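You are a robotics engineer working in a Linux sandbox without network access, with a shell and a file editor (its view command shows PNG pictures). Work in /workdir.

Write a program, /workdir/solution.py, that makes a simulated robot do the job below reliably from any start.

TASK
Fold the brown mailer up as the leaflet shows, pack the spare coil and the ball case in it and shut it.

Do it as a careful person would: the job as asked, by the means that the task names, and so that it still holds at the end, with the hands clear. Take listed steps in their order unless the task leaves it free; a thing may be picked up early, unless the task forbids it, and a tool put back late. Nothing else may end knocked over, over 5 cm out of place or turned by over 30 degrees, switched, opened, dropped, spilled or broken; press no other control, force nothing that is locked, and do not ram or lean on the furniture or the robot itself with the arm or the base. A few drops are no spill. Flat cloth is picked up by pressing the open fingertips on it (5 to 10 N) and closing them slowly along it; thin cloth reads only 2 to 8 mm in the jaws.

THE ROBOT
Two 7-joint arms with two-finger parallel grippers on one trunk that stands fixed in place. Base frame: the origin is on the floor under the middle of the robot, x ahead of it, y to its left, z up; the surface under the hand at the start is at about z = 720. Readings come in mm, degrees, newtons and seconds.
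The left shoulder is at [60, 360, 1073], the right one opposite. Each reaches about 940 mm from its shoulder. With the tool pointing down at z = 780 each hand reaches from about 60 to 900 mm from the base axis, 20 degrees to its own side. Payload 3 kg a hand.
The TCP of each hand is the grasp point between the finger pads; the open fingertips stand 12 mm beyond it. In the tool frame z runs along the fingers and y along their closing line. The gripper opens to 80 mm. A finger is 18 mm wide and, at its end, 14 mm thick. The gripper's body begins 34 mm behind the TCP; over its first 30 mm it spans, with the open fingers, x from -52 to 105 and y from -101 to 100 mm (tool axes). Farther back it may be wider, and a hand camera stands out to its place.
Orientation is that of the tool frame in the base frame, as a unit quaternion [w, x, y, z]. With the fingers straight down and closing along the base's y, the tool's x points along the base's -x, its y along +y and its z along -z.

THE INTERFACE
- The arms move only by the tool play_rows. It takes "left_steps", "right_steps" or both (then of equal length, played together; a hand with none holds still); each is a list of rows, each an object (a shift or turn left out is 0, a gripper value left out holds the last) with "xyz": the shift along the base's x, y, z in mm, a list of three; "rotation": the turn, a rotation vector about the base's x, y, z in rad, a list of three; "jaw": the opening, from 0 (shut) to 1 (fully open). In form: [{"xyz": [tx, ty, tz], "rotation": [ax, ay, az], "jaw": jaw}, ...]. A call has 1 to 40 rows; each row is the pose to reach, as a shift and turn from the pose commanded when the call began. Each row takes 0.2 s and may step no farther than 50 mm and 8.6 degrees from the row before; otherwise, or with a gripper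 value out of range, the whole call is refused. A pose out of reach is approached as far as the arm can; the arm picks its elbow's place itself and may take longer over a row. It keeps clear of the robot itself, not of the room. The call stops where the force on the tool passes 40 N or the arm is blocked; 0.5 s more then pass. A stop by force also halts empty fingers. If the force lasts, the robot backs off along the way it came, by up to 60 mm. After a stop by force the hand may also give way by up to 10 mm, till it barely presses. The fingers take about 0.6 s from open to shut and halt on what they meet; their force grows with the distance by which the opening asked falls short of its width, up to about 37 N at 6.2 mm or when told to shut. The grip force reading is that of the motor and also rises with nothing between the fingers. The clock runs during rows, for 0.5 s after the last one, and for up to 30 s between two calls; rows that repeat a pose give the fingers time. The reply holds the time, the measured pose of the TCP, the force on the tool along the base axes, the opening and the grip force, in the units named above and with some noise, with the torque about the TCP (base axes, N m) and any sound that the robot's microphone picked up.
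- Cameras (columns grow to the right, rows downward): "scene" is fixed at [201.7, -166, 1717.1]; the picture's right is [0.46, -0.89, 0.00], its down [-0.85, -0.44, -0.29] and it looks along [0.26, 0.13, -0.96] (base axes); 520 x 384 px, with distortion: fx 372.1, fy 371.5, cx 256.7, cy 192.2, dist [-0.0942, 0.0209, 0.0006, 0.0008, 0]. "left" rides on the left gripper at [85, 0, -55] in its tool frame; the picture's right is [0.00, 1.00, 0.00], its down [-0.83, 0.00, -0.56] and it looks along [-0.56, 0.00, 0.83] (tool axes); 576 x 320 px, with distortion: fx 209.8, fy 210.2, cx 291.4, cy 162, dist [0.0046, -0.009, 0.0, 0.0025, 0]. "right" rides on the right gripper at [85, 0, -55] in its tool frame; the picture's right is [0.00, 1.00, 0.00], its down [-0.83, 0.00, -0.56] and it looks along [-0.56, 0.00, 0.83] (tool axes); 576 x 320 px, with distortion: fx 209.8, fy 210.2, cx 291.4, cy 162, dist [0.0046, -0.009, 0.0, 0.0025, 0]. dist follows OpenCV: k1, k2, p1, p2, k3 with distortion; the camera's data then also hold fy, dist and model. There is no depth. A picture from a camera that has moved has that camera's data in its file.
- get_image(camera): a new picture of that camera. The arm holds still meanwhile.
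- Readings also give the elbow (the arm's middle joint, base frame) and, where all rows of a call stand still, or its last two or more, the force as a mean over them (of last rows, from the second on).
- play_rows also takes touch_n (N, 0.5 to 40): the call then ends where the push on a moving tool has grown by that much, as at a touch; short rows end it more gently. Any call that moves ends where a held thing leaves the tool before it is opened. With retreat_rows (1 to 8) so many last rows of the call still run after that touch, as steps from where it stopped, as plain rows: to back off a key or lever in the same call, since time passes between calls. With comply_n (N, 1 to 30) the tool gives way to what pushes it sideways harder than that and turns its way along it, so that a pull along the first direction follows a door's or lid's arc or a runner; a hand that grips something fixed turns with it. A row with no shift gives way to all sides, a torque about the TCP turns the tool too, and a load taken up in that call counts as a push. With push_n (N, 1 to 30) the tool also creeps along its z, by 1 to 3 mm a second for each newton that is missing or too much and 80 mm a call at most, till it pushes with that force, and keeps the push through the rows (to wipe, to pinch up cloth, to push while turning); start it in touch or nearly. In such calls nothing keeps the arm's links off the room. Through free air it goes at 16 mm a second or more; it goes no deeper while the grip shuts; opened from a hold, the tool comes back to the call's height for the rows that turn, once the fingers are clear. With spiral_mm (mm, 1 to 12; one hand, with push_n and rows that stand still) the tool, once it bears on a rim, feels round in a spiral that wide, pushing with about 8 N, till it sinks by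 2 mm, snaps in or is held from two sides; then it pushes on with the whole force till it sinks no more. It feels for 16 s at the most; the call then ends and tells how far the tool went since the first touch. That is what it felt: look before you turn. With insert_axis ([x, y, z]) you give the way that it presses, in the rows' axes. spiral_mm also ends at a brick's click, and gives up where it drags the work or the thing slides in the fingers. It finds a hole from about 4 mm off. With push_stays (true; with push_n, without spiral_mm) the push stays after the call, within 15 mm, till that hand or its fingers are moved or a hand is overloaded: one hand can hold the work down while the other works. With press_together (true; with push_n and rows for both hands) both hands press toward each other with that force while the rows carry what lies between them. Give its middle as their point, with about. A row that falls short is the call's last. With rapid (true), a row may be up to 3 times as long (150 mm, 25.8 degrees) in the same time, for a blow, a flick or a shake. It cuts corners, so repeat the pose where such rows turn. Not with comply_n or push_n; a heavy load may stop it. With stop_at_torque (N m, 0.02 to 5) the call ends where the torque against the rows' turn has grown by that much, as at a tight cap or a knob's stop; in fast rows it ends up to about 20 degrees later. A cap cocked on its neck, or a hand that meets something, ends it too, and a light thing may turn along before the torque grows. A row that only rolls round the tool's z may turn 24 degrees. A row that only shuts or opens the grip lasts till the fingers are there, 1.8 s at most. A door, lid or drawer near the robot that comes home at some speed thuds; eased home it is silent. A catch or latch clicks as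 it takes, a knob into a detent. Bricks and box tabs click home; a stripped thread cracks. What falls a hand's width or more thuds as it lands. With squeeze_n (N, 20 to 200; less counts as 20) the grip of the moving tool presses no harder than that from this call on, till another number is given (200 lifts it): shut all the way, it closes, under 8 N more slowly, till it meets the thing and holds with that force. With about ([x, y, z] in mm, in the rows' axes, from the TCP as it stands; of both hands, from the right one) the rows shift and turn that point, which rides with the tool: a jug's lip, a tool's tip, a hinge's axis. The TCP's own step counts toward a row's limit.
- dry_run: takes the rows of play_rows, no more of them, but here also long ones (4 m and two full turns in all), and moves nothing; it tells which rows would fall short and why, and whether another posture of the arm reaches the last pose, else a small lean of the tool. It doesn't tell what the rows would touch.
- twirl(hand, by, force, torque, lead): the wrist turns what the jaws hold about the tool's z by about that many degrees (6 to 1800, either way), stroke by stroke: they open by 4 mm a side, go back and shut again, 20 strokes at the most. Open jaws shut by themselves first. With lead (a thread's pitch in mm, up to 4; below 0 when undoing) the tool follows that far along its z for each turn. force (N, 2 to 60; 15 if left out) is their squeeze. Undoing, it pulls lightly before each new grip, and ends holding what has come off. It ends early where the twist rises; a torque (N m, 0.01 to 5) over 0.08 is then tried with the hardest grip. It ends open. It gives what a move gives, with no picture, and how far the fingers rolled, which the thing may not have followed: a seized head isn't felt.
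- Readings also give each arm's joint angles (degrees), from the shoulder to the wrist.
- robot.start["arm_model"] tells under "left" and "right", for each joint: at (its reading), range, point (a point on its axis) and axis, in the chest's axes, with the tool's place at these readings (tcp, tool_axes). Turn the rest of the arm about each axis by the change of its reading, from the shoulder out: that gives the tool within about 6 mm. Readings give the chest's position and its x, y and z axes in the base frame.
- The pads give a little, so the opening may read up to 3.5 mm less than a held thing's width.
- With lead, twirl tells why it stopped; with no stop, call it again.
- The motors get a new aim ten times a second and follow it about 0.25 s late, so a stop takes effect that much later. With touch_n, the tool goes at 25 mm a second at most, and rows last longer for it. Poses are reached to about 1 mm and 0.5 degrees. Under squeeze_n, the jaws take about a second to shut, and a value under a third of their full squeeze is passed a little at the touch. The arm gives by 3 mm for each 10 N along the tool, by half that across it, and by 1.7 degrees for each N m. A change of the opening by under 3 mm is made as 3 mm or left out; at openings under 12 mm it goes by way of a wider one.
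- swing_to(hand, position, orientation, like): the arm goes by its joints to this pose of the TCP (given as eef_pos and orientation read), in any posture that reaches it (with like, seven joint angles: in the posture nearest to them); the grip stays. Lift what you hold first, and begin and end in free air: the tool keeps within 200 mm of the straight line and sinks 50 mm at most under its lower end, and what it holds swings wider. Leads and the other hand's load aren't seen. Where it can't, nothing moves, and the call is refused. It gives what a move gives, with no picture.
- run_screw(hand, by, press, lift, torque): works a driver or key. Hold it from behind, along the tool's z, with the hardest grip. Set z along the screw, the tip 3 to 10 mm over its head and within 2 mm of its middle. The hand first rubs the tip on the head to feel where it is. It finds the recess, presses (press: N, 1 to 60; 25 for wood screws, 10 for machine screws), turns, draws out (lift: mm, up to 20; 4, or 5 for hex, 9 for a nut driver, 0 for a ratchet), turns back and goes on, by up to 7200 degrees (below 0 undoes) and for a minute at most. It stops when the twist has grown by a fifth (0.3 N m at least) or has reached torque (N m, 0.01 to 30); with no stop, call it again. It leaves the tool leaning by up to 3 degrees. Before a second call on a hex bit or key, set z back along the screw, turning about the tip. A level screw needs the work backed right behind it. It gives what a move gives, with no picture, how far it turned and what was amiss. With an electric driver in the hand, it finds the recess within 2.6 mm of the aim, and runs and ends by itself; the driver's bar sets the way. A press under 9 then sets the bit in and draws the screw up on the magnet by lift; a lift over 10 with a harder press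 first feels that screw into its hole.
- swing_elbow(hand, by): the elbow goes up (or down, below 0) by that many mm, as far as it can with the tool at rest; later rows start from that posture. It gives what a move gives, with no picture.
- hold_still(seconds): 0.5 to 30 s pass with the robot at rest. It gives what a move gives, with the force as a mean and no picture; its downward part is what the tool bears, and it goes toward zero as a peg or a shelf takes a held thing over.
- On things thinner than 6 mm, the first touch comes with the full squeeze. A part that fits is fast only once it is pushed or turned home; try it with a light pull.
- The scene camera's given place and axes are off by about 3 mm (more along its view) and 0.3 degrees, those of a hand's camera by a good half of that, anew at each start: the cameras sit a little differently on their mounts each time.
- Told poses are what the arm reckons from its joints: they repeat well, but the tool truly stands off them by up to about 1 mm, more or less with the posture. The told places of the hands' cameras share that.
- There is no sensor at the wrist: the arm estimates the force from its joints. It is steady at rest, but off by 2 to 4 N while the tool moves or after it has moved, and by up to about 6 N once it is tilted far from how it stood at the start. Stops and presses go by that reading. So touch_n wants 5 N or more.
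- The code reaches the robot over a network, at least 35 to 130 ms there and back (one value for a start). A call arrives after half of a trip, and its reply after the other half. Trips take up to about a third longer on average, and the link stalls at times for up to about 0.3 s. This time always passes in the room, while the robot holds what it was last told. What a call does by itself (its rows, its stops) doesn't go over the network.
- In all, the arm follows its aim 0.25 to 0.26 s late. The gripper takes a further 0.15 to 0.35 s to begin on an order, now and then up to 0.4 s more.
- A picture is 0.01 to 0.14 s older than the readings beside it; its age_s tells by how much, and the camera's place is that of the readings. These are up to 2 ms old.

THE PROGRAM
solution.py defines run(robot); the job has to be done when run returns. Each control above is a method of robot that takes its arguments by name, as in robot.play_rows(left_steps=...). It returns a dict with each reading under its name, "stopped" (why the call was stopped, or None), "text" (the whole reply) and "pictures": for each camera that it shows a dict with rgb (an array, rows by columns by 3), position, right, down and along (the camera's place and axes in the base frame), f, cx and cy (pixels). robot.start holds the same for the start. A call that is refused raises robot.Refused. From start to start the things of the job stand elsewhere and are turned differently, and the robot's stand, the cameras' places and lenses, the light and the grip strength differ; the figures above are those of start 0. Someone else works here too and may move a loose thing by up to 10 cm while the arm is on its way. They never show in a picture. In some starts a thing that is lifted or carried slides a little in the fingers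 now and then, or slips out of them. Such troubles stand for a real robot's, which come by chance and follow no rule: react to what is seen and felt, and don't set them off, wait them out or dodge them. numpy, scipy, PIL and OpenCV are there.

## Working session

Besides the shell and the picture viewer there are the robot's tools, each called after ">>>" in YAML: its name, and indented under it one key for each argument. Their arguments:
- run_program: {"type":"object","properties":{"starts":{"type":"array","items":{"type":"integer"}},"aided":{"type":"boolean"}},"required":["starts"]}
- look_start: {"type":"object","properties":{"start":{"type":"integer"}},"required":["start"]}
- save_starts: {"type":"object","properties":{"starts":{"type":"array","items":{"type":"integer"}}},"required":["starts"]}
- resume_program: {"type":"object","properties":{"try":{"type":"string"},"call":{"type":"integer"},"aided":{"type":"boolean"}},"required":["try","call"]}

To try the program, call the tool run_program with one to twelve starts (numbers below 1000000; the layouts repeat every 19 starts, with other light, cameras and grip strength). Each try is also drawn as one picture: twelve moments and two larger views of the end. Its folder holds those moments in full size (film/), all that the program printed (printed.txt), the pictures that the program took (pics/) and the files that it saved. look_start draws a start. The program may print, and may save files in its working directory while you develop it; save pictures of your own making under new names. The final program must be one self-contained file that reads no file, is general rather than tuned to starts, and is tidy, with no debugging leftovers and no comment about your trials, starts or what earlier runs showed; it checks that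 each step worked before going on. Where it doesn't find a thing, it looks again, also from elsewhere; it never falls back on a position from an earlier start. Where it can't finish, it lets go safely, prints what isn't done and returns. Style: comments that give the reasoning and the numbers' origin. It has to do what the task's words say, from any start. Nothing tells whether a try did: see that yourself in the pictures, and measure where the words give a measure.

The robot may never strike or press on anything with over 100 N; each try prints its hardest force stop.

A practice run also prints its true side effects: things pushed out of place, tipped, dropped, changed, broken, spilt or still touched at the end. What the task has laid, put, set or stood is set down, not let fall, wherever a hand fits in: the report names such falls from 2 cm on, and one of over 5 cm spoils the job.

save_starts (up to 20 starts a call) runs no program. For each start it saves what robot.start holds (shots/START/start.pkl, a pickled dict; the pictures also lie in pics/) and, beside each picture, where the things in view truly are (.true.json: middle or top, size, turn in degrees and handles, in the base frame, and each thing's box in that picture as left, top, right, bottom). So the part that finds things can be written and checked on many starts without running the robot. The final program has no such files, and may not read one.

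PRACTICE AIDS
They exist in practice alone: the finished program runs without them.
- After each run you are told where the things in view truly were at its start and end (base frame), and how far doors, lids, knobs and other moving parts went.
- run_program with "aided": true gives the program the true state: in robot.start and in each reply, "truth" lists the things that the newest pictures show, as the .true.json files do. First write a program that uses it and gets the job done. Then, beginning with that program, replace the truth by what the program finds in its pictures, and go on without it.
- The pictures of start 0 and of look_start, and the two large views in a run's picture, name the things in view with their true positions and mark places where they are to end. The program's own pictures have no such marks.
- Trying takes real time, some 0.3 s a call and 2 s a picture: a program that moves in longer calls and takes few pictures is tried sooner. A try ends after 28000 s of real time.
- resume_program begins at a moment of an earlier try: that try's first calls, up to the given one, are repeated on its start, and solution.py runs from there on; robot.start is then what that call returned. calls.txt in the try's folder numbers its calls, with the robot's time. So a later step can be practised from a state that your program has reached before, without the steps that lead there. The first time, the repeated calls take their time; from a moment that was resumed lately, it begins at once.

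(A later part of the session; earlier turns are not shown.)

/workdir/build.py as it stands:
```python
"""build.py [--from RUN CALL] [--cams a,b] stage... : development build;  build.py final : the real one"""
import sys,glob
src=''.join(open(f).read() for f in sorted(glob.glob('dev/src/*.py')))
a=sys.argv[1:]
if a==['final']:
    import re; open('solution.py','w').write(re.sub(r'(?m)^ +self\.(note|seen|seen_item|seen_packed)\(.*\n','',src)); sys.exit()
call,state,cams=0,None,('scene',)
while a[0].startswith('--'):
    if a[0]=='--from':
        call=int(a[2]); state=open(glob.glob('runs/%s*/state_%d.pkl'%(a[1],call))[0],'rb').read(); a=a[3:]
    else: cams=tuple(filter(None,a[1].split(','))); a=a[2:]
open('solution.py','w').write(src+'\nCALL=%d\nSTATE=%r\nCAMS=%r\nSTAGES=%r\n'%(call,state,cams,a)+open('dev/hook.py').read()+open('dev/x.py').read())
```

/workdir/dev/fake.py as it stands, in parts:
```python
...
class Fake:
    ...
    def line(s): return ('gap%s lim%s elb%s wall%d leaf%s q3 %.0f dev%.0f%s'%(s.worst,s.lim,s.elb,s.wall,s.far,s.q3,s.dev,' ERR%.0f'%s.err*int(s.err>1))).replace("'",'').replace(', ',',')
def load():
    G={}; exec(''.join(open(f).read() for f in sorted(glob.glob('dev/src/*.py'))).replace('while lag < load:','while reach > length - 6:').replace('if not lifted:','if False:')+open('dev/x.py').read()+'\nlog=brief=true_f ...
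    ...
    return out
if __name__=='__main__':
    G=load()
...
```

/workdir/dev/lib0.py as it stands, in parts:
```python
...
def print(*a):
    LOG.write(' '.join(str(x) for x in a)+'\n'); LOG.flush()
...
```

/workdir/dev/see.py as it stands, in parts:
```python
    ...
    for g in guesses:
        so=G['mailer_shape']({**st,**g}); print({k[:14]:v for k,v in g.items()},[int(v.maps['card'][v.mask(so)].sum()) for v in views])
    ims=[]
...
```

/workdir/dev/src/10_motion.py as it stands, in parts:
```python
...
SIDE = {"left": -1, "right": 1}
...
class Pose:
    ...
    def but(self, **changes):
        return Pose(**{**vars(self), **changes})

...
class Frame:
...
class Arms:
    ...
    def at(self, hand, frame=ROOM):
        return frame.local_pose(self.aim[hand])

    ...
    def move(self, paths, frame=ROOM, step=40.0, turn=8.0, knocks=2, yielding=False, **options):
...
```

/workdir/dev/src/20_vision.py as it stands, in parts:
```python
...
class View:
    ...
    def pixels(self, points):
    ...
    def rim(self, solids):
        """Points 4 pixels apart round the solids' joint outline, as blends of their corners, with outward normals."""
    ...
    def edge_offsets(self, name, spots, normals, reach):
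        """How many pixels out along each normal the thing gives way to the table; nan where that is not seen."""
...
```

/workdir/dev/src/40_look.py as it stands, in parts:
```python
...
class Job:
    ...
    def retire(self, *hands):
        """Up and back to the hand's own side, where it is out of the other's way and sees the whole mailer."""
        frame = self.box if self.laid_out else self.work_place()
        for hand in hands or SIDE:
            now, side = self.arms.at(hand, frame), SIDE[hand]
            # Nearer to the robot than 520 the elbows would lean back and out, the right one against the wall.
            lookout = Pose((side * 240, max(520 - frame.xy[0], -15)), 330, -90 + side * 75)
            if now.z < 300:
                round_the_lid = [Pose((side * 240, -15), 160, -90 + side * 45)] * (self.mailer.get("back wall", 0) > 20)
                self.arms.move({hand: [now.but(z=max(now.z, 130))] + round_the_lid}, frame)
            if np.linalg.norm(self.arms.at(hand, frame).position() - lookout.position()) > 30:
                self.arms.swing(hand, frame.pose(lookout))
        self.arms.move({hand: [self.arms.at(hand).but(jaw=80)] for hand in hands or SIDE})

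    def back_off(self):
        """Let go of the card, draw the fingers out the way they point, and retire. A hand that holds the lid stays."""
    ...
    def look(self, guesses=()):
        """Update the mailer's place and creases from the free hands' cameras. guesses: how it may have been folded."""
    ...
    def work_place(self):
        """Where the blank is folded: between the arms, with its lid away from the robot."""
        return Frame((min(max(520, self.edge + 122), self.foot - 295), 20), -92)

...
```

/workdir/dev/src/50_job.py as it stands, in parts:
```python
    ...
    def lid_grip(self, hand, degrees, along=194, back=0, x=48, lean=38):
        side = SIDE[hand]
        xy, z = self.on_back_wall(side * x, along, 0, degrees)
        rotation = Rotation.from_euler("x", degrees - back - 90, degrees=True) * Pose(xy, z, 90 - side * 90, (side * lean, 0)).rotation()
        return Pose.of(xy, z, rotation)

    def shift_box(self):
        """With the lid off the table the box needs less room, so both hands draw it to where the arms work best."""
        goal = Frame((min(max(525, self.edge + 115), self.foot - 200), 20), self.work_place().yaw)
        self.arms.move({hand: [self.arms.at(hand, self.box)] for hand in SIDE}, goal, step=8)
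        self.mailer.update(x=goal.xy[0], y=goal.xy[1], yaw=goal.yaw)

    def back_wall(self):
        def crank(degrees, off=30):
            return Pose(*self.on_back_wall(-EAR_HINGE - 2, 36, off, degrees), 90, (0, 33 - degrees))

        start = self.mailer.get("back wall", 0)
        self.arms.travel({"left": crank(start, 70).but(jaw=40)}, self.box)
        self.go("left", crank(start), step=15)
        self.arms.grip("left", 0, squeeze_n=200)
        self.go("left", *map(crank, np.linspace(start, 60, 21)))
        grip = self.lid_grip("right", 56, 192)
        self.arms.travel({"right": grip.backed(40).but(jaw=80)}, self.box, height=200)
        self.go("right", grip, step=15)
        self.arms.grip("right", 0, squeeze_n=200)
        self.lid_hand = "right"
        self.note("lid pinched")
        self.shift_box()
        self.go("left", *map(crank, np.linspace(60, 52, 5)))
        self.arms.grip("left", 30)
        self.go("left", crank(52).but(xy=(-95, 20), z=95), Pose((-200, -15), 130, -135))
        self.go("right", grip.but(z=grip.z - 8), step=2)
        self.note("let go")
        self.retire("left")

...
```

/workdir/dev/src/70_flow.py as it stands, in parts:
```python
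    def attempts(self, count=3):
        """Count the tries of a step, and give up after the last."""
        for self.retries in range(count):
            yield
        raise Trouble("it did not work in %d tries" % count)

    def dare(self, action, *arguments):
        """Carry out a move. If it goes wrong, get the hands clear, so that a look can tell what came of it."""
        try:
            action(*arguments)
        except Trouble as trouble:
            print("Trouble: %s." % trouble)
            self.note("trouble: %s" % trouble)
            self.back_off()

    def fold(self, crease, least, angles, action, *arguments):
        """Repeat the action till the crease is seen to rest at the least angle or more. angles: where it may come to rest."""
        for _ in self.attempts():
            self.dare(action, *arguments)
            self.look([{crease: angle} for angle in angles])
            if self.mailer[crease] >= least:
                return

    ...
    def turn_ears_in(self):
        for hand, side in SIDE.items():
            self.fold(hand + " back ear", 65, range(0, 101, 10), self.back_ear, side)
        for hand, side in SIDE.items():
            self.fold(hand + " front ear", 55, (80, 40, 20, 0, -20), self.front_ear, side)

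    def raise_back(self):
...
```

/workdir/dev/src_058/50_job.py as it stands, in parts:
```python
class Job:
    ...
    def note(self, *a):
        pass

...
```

View /workdir/a.png

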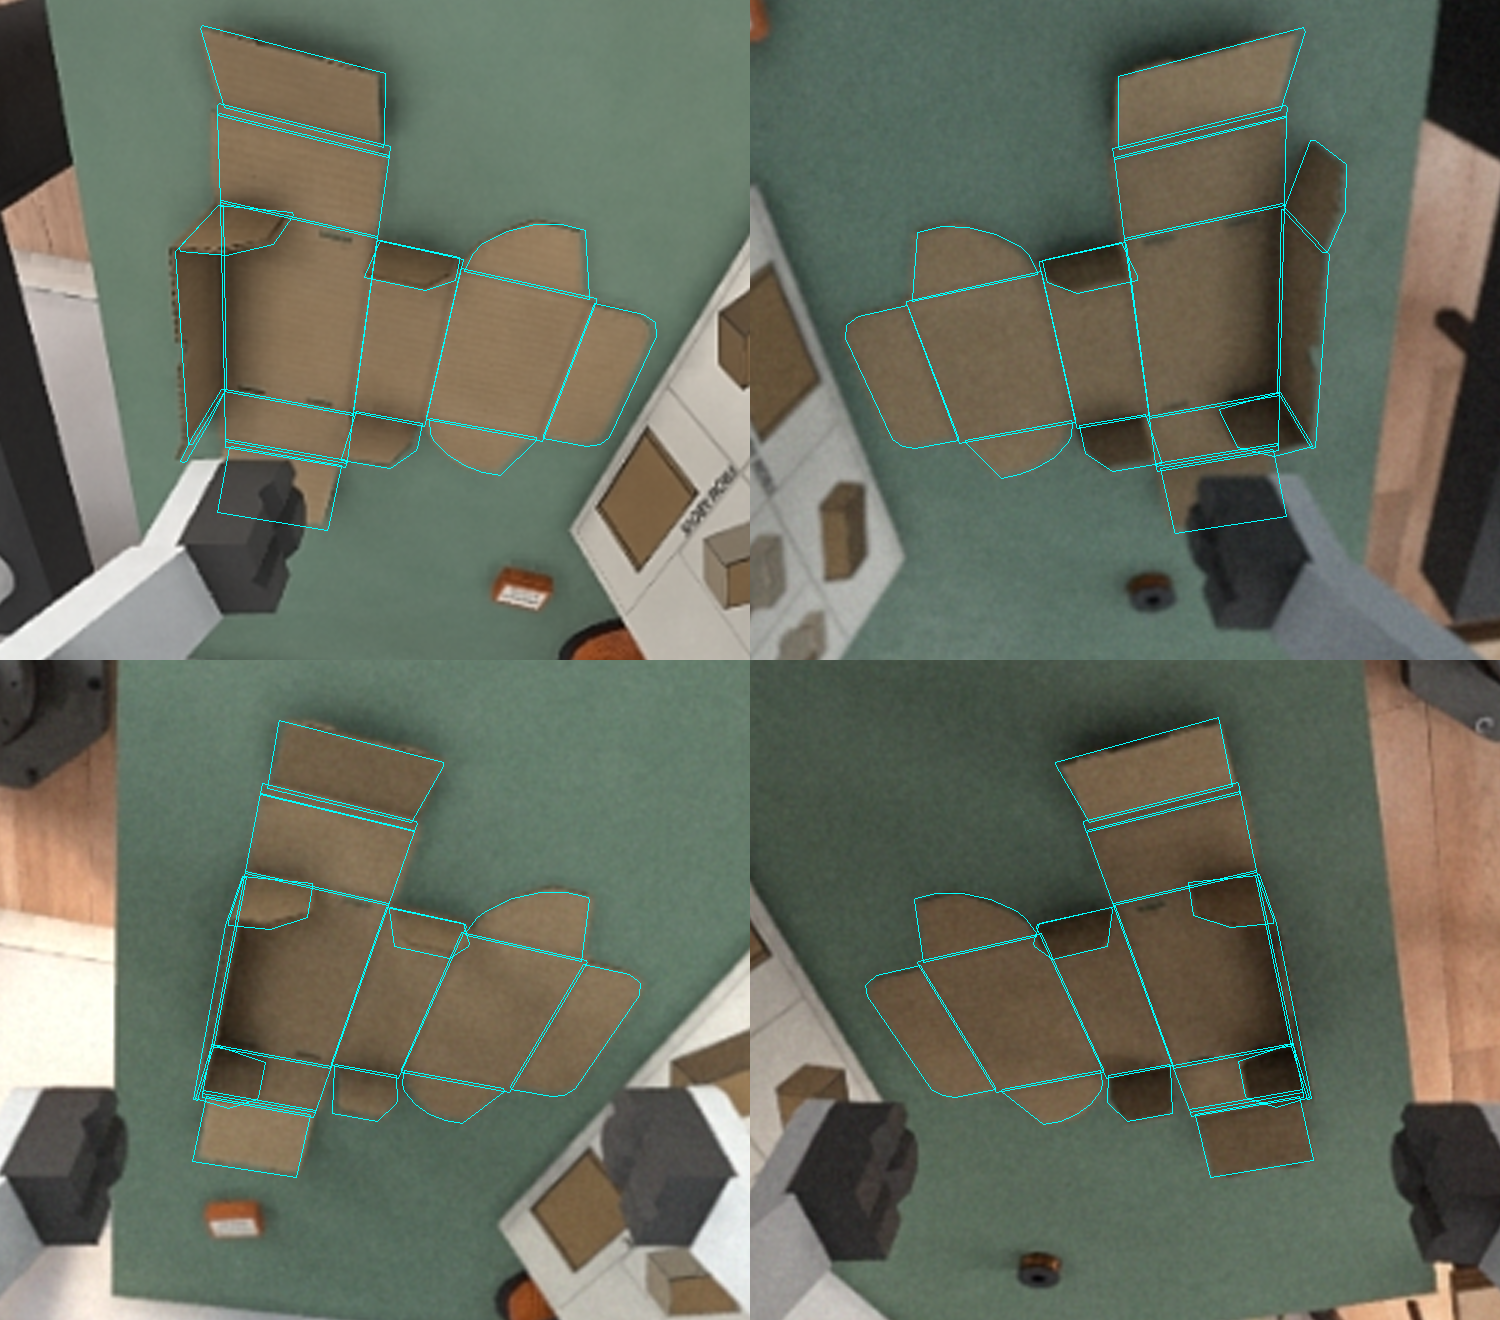

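```bash
cd /workdir && python3 - <<'E'
import sys; sys.path.insert(0,'dev'); from ed import sub
sub('40_look.py',
('''                round_the_lid = [Pose((side * 240, -15), 160, -90 + side * 45)] * (self.mailer.get("back wall", 0) > 20)
                self.arms.move({hand: [now.but(z=max(now.z, 130))] + round_the_lid}, frame)
''','''                path = [now.but(z=max(now.z, 130))]
                if self.mailer.get("back wall", 0) > 20:
                    path.append(Pose((side * 240, -15), 160, -90 + side * 45))  # round the raised lid
                self.arms.move({hand: path}, frame)
'''))
sub('50_job.py',
('''    def shift_box(self):
        """With the lid off the table the box needs less room, so both hands draw it to where the arms work best."""
        goal = Frame((min(max(525, self.edge + 115), self.foot - 200), 20), self.work_place().yaw)
        self.arms.move({hand: [self.arms.at(hand, self.box)] for hand in SIDE}, goal, step=8)
''','''    def shift_box(self, hand):
        """With the lid off the table the box needs less room, so the hand draws it to where the arms work best."""
        goal = Frame((min(max(525, self.edge + 100), self.foot - 200), 20), self.work_place().yaw)
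        self.arms.move({hand: [self.arms.at(hand, self.box)]}, goal, step=6)
'''),
('''        self.shift_box()
''',''),
('''        grip = self.lid_grip("right", 56, 192)
''','''        self.note("cranked")
        self.shift_box("left")
        self.note("shifted")
        grip = self.lid_grip("right", 56, 192)
'''))
sub('70_flow.py',
('''so that a look can tell what came of it."""
        try:
            action(*arguments)
''','''so that a look can tell what came of it."""
        try:
            action(*arguments)
            return True
'''),
('''            self.note("trouble: %s" % trouble)
            self.back_off()

''','''            self.note("trouble: %s" % trouble)
            self.back_off()
            return False

'''),
('''            self.fold(hand + " front ear", 55, (80, 40, 20, 0, -20), self.front_ear, side)
''','''            # Against the card behind it, a look tells only whether this ear still sticks out. So the stroke has to be whole too.
            crease = hand + " front ear"
            for _ in self.attempts():
                whole = self.dare(self.front_ear, side)
                self.look([{crease: 80}, {crease: -22}])
                if whole and self.mailer[crease] > 55:
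                    break
'''))
E
python3 build.py --from 068 234 '4:11'; ls runs/068_start16/state* runs/068_start17/state*
```

```text
runs/068_start16/state_120.pkl
runs/068_start16/state_234.pkl
runs/068_start16/state_46.pkl
runs/068_start16/state_88.pkl
runs/068_start17/state_106.pkl
runs/068_start17/state_33.pkl
runs/068_start17/state_74.pkl
```

>>> resume_program:
  try: "068_start16"
  call: 234
  aided: true

```text
start 16: the program ran to its end; ended at 788 s after 174 calls; force stops 0; side effects: none; picture: runs/069_start16/film.png
truly, at the start (base frame, mm): brown mailer middle [635.0, -32.0, 721.0], turned 71.0 degrees; spare coil middle [893.0, 382.0, 729.0], turned 63.0 degrees; brown mailer inside top [631.0, -31.0, 723.0], turned 71.0 degrees; ball case middle [795.0, -177.0, 729.0], turned -162.0 degrees; brown mailer left inner wall middle [574.0, -208.0, 721.0], turned to 0.0 degrees (shut 90.0, open 0.0); brown mailer left wall top middle [585.0, -177.0, 721.0], turned to 0.0 degrees (shut 90.0, open 0.0); brown mailer left back ear middle [523.0, -108.0, 721.0], turned to 0.0 degrees (shut 90.0, open 0.0); brown mailer left outer wall middle [596.0, -145.0, 721.0], turned to -0.0 degrees (shut 90.0, open 0.0); brown mailer left lid wing middle [447.0, -72.0, 721.0], turned to 0.0 degrees (shut 90.0, open 0.0); brown mailer left front ear middle [677.0, -161.0, 721.0], turned to -0.0 degrees (shut 90.0, open 0.0); brown mailer back wall middle [557.0, -5.0, 721.0], turned to -0.0 degrees (shut 90.0, open 0.0); brown mailer lid middle [480.0, 22.0, 721.0], turned to -0.0 degrees (shut 90.0, open 0.0); brown mailer front wall middle [713.0, -59.0, 721.0], turned to 0.0 degrees (shut 90.0, open 0.0); brown mailer tuck flap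 middle [407.0, 47.0, 721.0], turned to -0.0 degrees (shut 90.0, open 0.0)
truly, at the end (base frame, mm): brown mailer middle [521.0, 32.0, 721.0], turned -92.0 degrees; spare coil middle [893.0, 382.0, 729.0], turned 63.0 degrees; brown mailer inside top [525.0, 32.0, 723.0], turned -92.0 degrees; ball case middle [523.0, 8.0, 732.0], turned -180.0 degrees; brown mailer right lid wing middle [571.0, -69.0, 834.0], turned to 0.1 degrees (shut 90.0, open 0.0); brown mailer tuck flap middle [575.0, 30.0, 911.0], turned to 1.2 degrees (shut 90.0, open 0.0); brown mailer right wall top middle [518.0, -53.0, 783.0], turned to 79.1 degrees (shut 90.0, open 0.0); brown mailer lid middle [575.0, 30.0, 833.0], turned to -0.4 degrees (shut 90.0, open 0.0); brown mailer right outer wall middle [517.0, -56.0, 752.0], turned to 89.6 degrees (shut 90.0, open 0.0); brown mailer front wall middle [468.0, 34.0, 752.0], turned to 89.4 degrees (shut 90.0, open 0.0); brown mailer back wall middle [573.0, 30.0, 752.0], turned to 89.4 degrees (shut 90.0, open 0.0); brown mailer left lid wing middle [579.0, 129.0, 834.0], turned to -1.2 degrees (shut 90.0, open 0.0); brown mailer left wall top middle [524.0, 117.0, 783.0], turned to 80.5 degrees (shut 90.0, open 0.0); brown mailer left inner wall middle [524.0, 114.0, 754.0], turned to 98.7 degrees (shut 90.0, open 0.0); brown mailer left front ear middle [494.0, 118.0, 751.0], turned to 89.5 degrees (shut 90.0, open 0.0); brown mailer left outer wall middle [524.0, 121.0, 752.0], turned to 89.6 degrees (shut 90.0, open 0.0)
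truly, parts that move: brown mailer left inner wall turns from 90 (shut) to 0 (open) degrees: 0 at the start, 0 to 124.8 on the way, 98.7 at the end; brown mailer left wall top turns from 90 (shut) to 0 (open) degrees: 0 at the start, -0.7 to 81.9 on the way, 80.5 at the end; brown mailer left back ear turns from 90 (shut) to 0 (open) degrees: 0 at the start, 0 to 145.5 on the way, 89.5 at the end; brown mailer left outer wall turns from 90 (shut) to 0 (open) degrees: -0 at the start, -5.7 to 90.5 on the way, 89.6 at the end; brown mailer left lid wing turns from 90 (shut) to 0 (open) degrees: 0 at the start, -1.5 to 0.3 on the way, -1.2 at the end; brown mailer left front ear turns from 90 (shut) to 0 (open) degrees: -0 at the start, -27.9 to 135.7 on the way, 89.5 at the end; brown mailer back wall turns from 90 (shut) to 0 (open) degrees: -0 at the start, -0.1 to 90.2 on the way, 89.4 at the end; brown mailer lid turns from 90 (shut) to 0 (open) degrees: -0 at the start, -4.3 to 7.2 on the way, -0.4 at the end
Trouble: a hand could not reach its place.
```

```bash
cd /workdir && cut -c1-240 runs/069_start16/log.txt; cat runs/069_start16/printed.txt
```

```text
239 t=485 cranked: box(-2 0 0) z1 tilt1 bw=58 lbe=90 || l(-87 44 48) e(0 0 0) F(1 -1 -1) w3 | 
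241 t=487 shifted: box(-2 1 0) z1 tilt1  || l(-87 45 48) e(0 1 0) F(2 -1 -1) w3 | 
245 t=493 lid pinched: box(-2 1 0) z1 tilt1 l=-4 || l(-88 45 48) e(-1 1 0) F(2 0 -2) w3 | r(48 159 161) e(0 0 0) F(-4 -2 1) w3 | 
250 t=502 let go: box(-1 -18 0) z5 tilt4 bw=40 lbe=86 l=5 tf=6 || l(-200 -15 130) e(0 0 0) F(1 0 -2) w30 | r(48 160 152) e(0 0 0) F(-5 0 2) w3 | 
254 t=506 LOOK 1.01 (532 28 -92) err(6.4 -1.0 -0.2) bw=48/40
257 t=512 held: box(6 0 0) z7 tilt0 bw=45 low=-6 lwt=6 || l(-140 1 17) e(0 1 9) F(4 -3 20) w50 | r(56 177 152) e(0 -1 0) F(-4 -3 2) w3 | 
266 t=532 alone: box(-1 -3 0) bw=89 tf=-5 || r(49 41 192) e(1 2 3) F(-3 1 4) w3 | 
267 t=532 LOOK 1.04 (532 35 -92) err(6.4 -2.7 0.0) bw=93/89
== call 267 after 4
274 t=556 raised: box(3 -4 0) z2 tilt1 lbe=89 lfe=89 liw=24 low=88 lwt=-1 || l(-75 -15 104) e(0 0 -1) F(-1 -2 -5) w3 | r(55 41 192) e(0 1 3) F(-2 0 4) w3 | 
278 t=562 side: box(2 -5 0) lbe=86 lfe=80 liw=38 low=48 || l(-190 -15 137) e(1 0 0) F(2 1 -2) w45 | r(54 41 192) e(-1 0 3) F(-5 0 4) w3 | 
283 t=575 narrow: box(2 -6 0) lbe=90 lfe=90 liw=124 low=90 lwt=51 || l(-83 -14 41) e(2 1 3) F(8 0 4) w11 | r(52 40 192) e(-2 0 3) F(-9 0 3) w3 | 
286 t=582 press: box(2 -6 0) fw=75 lwt=54 || l(-83 -14 39) e(2 1 9) F(2 -5 21) w10 | r(52 40 192) e(-2 0 3) F(-8 0 3) w3 | 
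289 t=586 press: box(2 -6 -1)  || l(-83 -13 37) e(2 2 9) F(3 -3 19) w10 | r(53 40 192) e(-2 0 3) F(-8 0 3) w3 | 
292 t=591 press: box(2 -6 -1) fw=78 lwt=57 || l(-83 -13 34) e(2 2 8) F(4 0 17) w9 | r(53 40 192) e(-2 0 3) F(-7 0 3) w3 | 
295 t=597 press: box(2 -6 -1)  || l(-83 -13 33) e(2 2 10) F(5 -3 22) w10 | r(53 40 192) e(-2 0 3) F(-7 0 3) w3 | 
298 t=602 press: box(2 -6 -1) liw=120 || l(-83 -13 33) e(2 2 11) F(4 -3 24) w9 | r(53 40 192) e(-2 0 3) F(-7 0 3) w3 | 
301 t=606 press: box(2 -6 -1) fw=80 lwt=61 || l(-83 -13 33) e(2 2 11) F(4 -2 23) w9 | r(53 40 192) e(-2 0 3) F(-7 0 2) w3 | 
304 t=611 press: box(2 -6 -1) liw=116 || l(-83 -13 33) e(2 2 11) F(4 -2 22) w9 | r(53 40 192) e(-2 0 3) F(-7 0 3) w3 | 
307 t=616 press: box(3 -6 -1) liw=113 lwt=67 || l(-83 -13 32) e(2 2 11) F(4 -2 22) w9 | r(53 40 192) e(-2 0 3) F(-7 0 3) w3 | 
310 t=620 press: box(3 -6 -1) liw=110 lwt=70 || l(-83 -13 32) e(2 2 11) F(4 -2 22) w9 | r(53 40 192) e(-2 0 3) F(-7 0 3) w3 | 
313 t=625 press: box(3 -6 -1) liw=107 lwt=73 || l(-83 -12 32) e(2 3 10) F(4 -3 22) w9 | r(53 40 192) e(-2 0 3) F(-7 0 3) w3 | 
316 t=629 press: box(3 -6 -1) liw=102 lwt=78 || l(-83 -12 31) e(2 3 10) F(4 -1 20) w10 | r(53 40 192) e(-2 0 3) F(-6 0 2) w3 | 
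319 t=634 press: box(3 -6 -1) fw=87 liw=100 lwt=80 || l(-83 -12 31) e(2 3 11) F(3 -1 22) w10 | r(53 40 192) e(-2 0 3) F(-6 0 3) w3 | 
327 t=652 rolled: box(4 -9 0)  || r(54 40 192) e(-1 0 3) F(-4 -1 4) w3 | 
328 t=652 LOOK 1.05 (529 36 -92) err(4.0 -5.7 0.0) fw=78/88 low=90/? lwt=85/81 liw=95/98
== call 328 after 5
336 t=661 LOOK 1.02 (523 35 -92) err(3.1 -1.6 0.1) lfe=78/89
341 t=668 lid taken: box(2 -2 0) l=1 tf=1 || l(-48 53 194) e(0 0 5) F(4 1 8) w3 | 
342 t=668 LOOK 1.08 (521 31 -92) err(-2.2 -0.0 0.3) lfe=78/89
349 t=692 raised: box(-2 -1 -1) z1 tilt1 rbe=89 riw=24 row=88 || l(-53 55 194) e(0 1 5) F(1 0 8) w3 | r(75 -15 104) e(1 0 -1) F(1 2 -5) w3 | 
353 t=698 side: box(-1 0 0) rbe=87 riw=39 row=48 || l(-52 55 194) e(0 1 5) F(2 -1 7) w3 | r(191 -15 137) e(0 0 0) F(-4 -1 0) w45 | 
358 t=711 narrow: box(0 0 0) rbe=90 rfe=90 riw=122 row=90 rwt=56 || l(-51 55 194) e(1 1 5) F(4 -1 8) w3 | r(84 -15 38) e(-1 0 0) F(-3 1 1) w10 | 
361 t=719 press: box(-1 0 0) riw=118 rwt=61 || l(-52 55 194) e(1 1 5) F(3 -1 8) w3 | r(84 -14 33) e(-1 1 6) F(-1 -2 14) w9 | 
364 t=724 press: box(-1 0 0) riw=100 rwt=80 || l(-52 55 194) e(1 1 5) F(3 -1 8) w3 | r(85 -14 30) e(0 1 9) F(1 -4 22) w10 | 
372 t=740 rolled: box(-1 0 0)  || l(-52 55 193) e(0 1 5) F(3 -1 8) w3 | 
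373 t=740 LOOK 1.03 (522 32 -92) err(-0.4 -0.8 0.1) row=89/? rwt=85/79 riw=95/100
== call 373 after 6
381 t=750 LOOK 0.99 (524 36 -92) err(3.8 -2.8 0.4) lfe=80/90
383 ITEM case 0.89 0.62 (582 -320 15) err(1.4 0.5 3)
386 t=758 held 40.3:  || r(353 71 18) e(0 0 0) F(0 2 -2) w40 | 
390 t=766 low: box(4 -3 0)  || r(28 -3 34) e(0 0 0) F(0 1 -1) w40 | 
397 t=773 LOOK 1.00 (524 36 -92) err(3.8 -2.8 0.4)
399 PACKED case 0.73 [27.7  0.2 12.   0. ]
== call 402 after 7
   ! 403 ['left hand out of reach, approached as far as the arm can: row 11 (row 11: the arm is stretched; short by 29.0 mm and 3.0 degrees)']
404 t=785 trouble: a hand could not reach its place: box(4 -3 0)  || l(-357 338 256) e(0 0 0) F(2 0 -2) w80 | 
   ! 405 ['left hand out of reach, approached as far as the arm can: row 8 (row 8: the arm is stretched; short by 8.0 mm and 0.0 degrees)']
TROUBLE a hand could not reach its place
408 t=787 trouble: box(4 -3 0)  || l(-358 333 293) e(0 0 0) F(0 -1 -3) w80 | 
Trouble: a hand could not reach its place.
```

```bash
cd /workdir && cat dev/data.py; python3 - <<'E'
import glob,json,numpy as np
for s in range(19):
    T={}
    for f in glob.glob(f'shots/{s}/pics/*.true.json'):
        t=json.load(open(f)); t=t['things'] if isinstance(t,dict) else t
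        for x in t: T[x['name']]=x
    o=[]
    for n in('brown mailer','spare coil','ball case'):
        if n not in T: o.append('?'); continue
        c=np.array(T[n]['centre'][:2]); sh=np.array([60,360*np.sign(c[1]-20)]); d=c-sh
        o.append('%s (%4.0f %4.0f) r%3.0f rel%4.0f'%(n[-4:],*c,np.linalg.norm(d),(T[n]['yaw']-np.degrees(np.arctan2(d[1],d[0]))+90)%180-90))
    print(s,*o,sep='   ')
E
python3 dev/see.py runs/069_start16/look_267.pkl runs/069_start16/look_381.pkl | head -0
```

```text
import json,pickle,glob,sys,numpy as np,cv2
def start(i):
    s=pickle.load(open(f'shots/{i}/start.pkl','rb')); T={}
    for c in ('scene','left','right'):
        d=json.load(open(f'shots/{i}/pics/000_{c}.true.json'))
        for t in (d['things'] if isinstance(d,dict) else d): T[t['name']]=t
    return s,T
def src():
    G={}; exec(''.join(open(f).read() for f in sorted(glob.glob('dev/src/*.py'))),G); return G
0   iler ( 381  -61) r439 rel  39   coil ( 616  228) r571 rel  83   case ( 493 -387) r434 rel -72
1   iler ( 446   64) r486 rel -66   coil ( 523  398) r465 rel  70   case ( 646 -158) r620 rel  27
2   iler ( 567  -53) r593 rel -20   coil ( 656  315) r598 rel  36   case ( 467 -215) r432 rel -29
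3   iler ( 471  -26) r530 rel  14   coil ( 541  336) r482 rel  56   case ( 444 -322) r386 rel  81
4   iler ( 593   95) r595 rel -66   coil ( 722  269) r668 rel -30   case ( 458 -235) r417 rel -36
5   iler ( 447  -53) r494 rel -46   coil ( 482  386) r423 rel -89   case ( 458 -287) r405 rel -61
6   iler ( 710  143) r685 rel -58   coil ( 676  418) r619 rel  25   case ( 708 -247) r658 rel   3
7   iler ( 521   25) r570 rel -59   coil ( 614  223) r571 rel  23   case ( 662 -241) r614 rel  37
8   iler ( 508   38) r552 rel  48   coil ( 549  324) r490 rel  84   case ( 539 -274) r487 rel  77
9   iler ( 504   99) r515 rel  41   coil ( 509  328) r450 rel -83   case ( 554 -368) r494 rel -56
10   iler ( 530   34) r572 rel  25   coil ( 583  333) r524 rel -45   case ( 619 -319) r561 rel   9
11   iler ( 504  -37) r549 rel -10   coil ( 603  268) r551 rel  43   case ( 537 -367) r477 rel -83
12   iler ( 412   16) r515 rel  55   coil ( 576  246) r528 rel -57   case ( 616 -269) r563 rel  90
13   iler ( 593   75) r604 rel  76   coil ( 721  412) r663 rel  25   case ( 704 -171) r671 rel  83
14   iler ( 573    5) r630 rel   3   coil ( 497  309) r440 rel -65   case ( 630 -276) r576 rel -43
15   iler ( 491   86) r511 rel  87   coil ( 633  281) r578 rel -43   case ( 600 -195) r565 rel  -9
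16   iler ( 635  -32) r662 rel  41   coil ( 893  382) r833 rel  61   case ( 795 -177) r757 rel   4
17   iler ( 377  141) r385 rel -50   coil ( 579  300) r522 rel -69   case ( 642 -284) r587 rel -15
18   iler ( 485   96) r500 rel -32   coil ( 576  362) r516 rel -66   case ( 702 -296) r645 rel  19Exception ignored on flushing sys.stdout:
BrokenPipeError: [Errno 32] Broken pipe
```

```bash
cd /workdir && python3 dev/see.py runs/069_start16/look_267.pkl runs/069_start16/look_381.pkl > /dev/null
```

```text
(no output)
```

View /workdir/a.png

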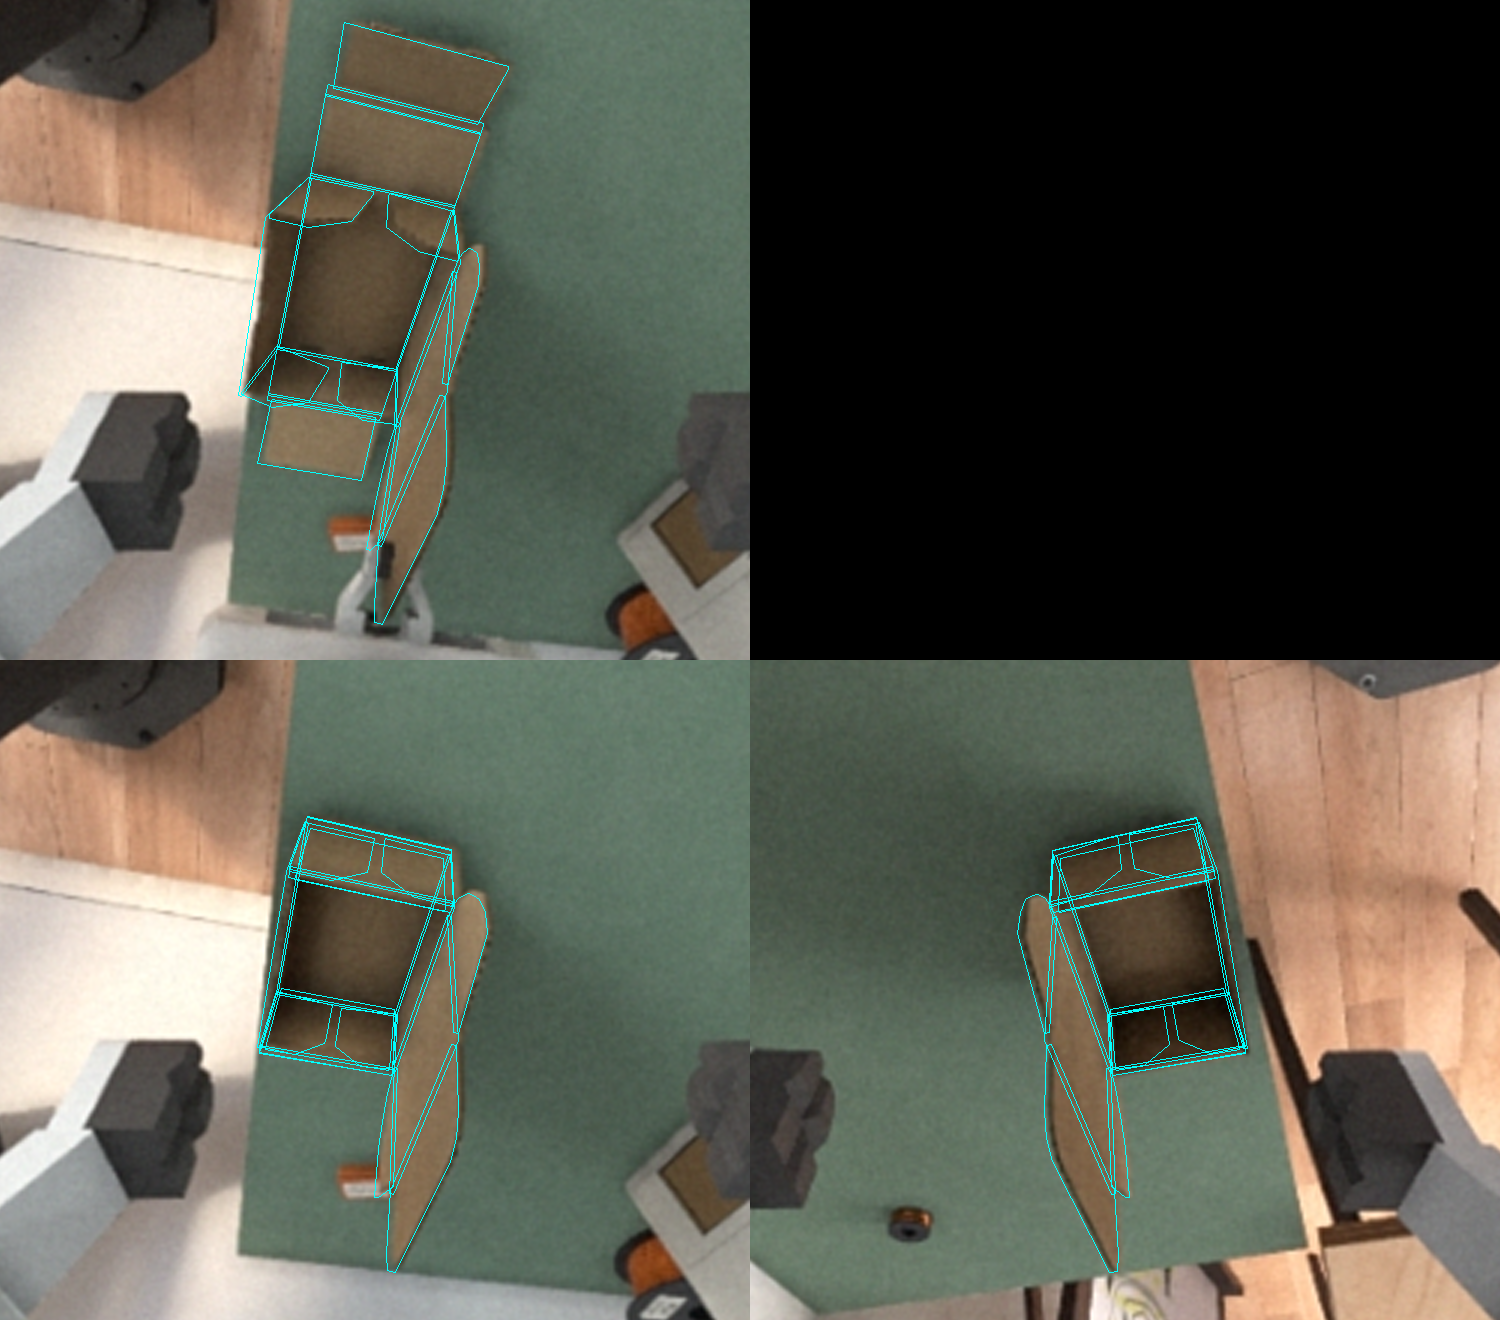

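```bash
cd /workdir && cat > dev/resid.py <<'E'
"""resid.py FILE.pkl...: edge offsets at the true state, drawn"""
import sys,pickle,glob,numpy as np,cv2
G={}; exec(''.join(open(f).read() for f in sorted(glob.glob('dev/src/*.py'))),G)
def truth(mailer,T):
    tr=dict(mailer); m=T.get('brown mailer')
    if m: tr.update(x=m['centre'][0],y=m['centre'][1],yaw=m['yaw'])
    for k in G['CREASES']:
        t=T.get(k.replace(' wing',' lid wing'),{}).get('now')
        if t is not None: tr[k]=t
    return tr
if __name__=='__main__':
  rows=[]
  for fn in sys.argv[1:]:
    snaps,edge,mailer,guesses,T=pickle.load(open(fn,'rb'))
    views=[G['View'](*s,edge) for s in snaps]; tr=truth(mailer,T); print({''.join(w[0] for w in k.split()):round(float(v),1) for k,v in tr.items()})
    ims=[]
    for v in views:
        so=G['mailer_shape'](tr); px=v.pixels(np.vstack(so)); c=(px.min(0)+px.max(0))/2; Z=4
        im=cv2.resize(v.camera['rgb'][...,::-1],None,fx=Z,fy=Z,interpolation=cv2.INTER_CUBIC)
        b,n=v.rim(so); sp=b@px; e=v.edge_offsets('card',sp,n,5)
        for s,nn,ee in zip(sp,n,e):
            p=(s+.5)*Z
            cv2.circle(im,tuple(np.int32(p)),1,(255,255,0) if np.isfinite(ee) else (0,0,0),-1)
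            if np.isfinite(ee): cv2.line(im,tuple(np.int32(p)),tuple(np.int32(p+nn*ee*20)),(0,0,255) if ee>0 else (0,255,255),1)
        x0=int(np.clip(c[0]*Z-300,0,576*Z-600)); y0=int(np.clip(c[1]*Z-430,0,320*Z-860)); ims.append(im[y0:y0+860,x0:x0+600])
    rows+=ims
  cv2.imwrite('a.png',np.hstack(rows))
E
python3 dev/resid.py runs/069_start16/look_267.pkl runs/069_start16/look_381.pkl
```

```text
{'x': 529.0, 'y': -92.0, 'liw': 31.5, 'riw': 28.5, 'lfe': 78.3, 'rfe': 92.6, 'fw': 72.7, 'lbe': 86.2, 'rbe': 86.3, 'bw': 88.7, 'l': 6.7, 'tf': -4.8, 'lw': 0.3, 'rw': 0.2, 'row': -0.0, 'rwt': 0.9}
{'x': 521.0, 'y': -92.0, 'liw': 98.7, 'riw': 100.1, 'lfe': 89.5, 'rfe': 85.3, 'fw': 89.4, 'lbe': 87.3, 'rbe': 83.7, 'bw': 89.4, 'low': 89.6, 'lwt': 80.5, 'row': 89.6, 'rwt': 79.1, 'l': -0.4, 'tf': 1.2, 'lw': -1.2, 'rw': 0.1}
```

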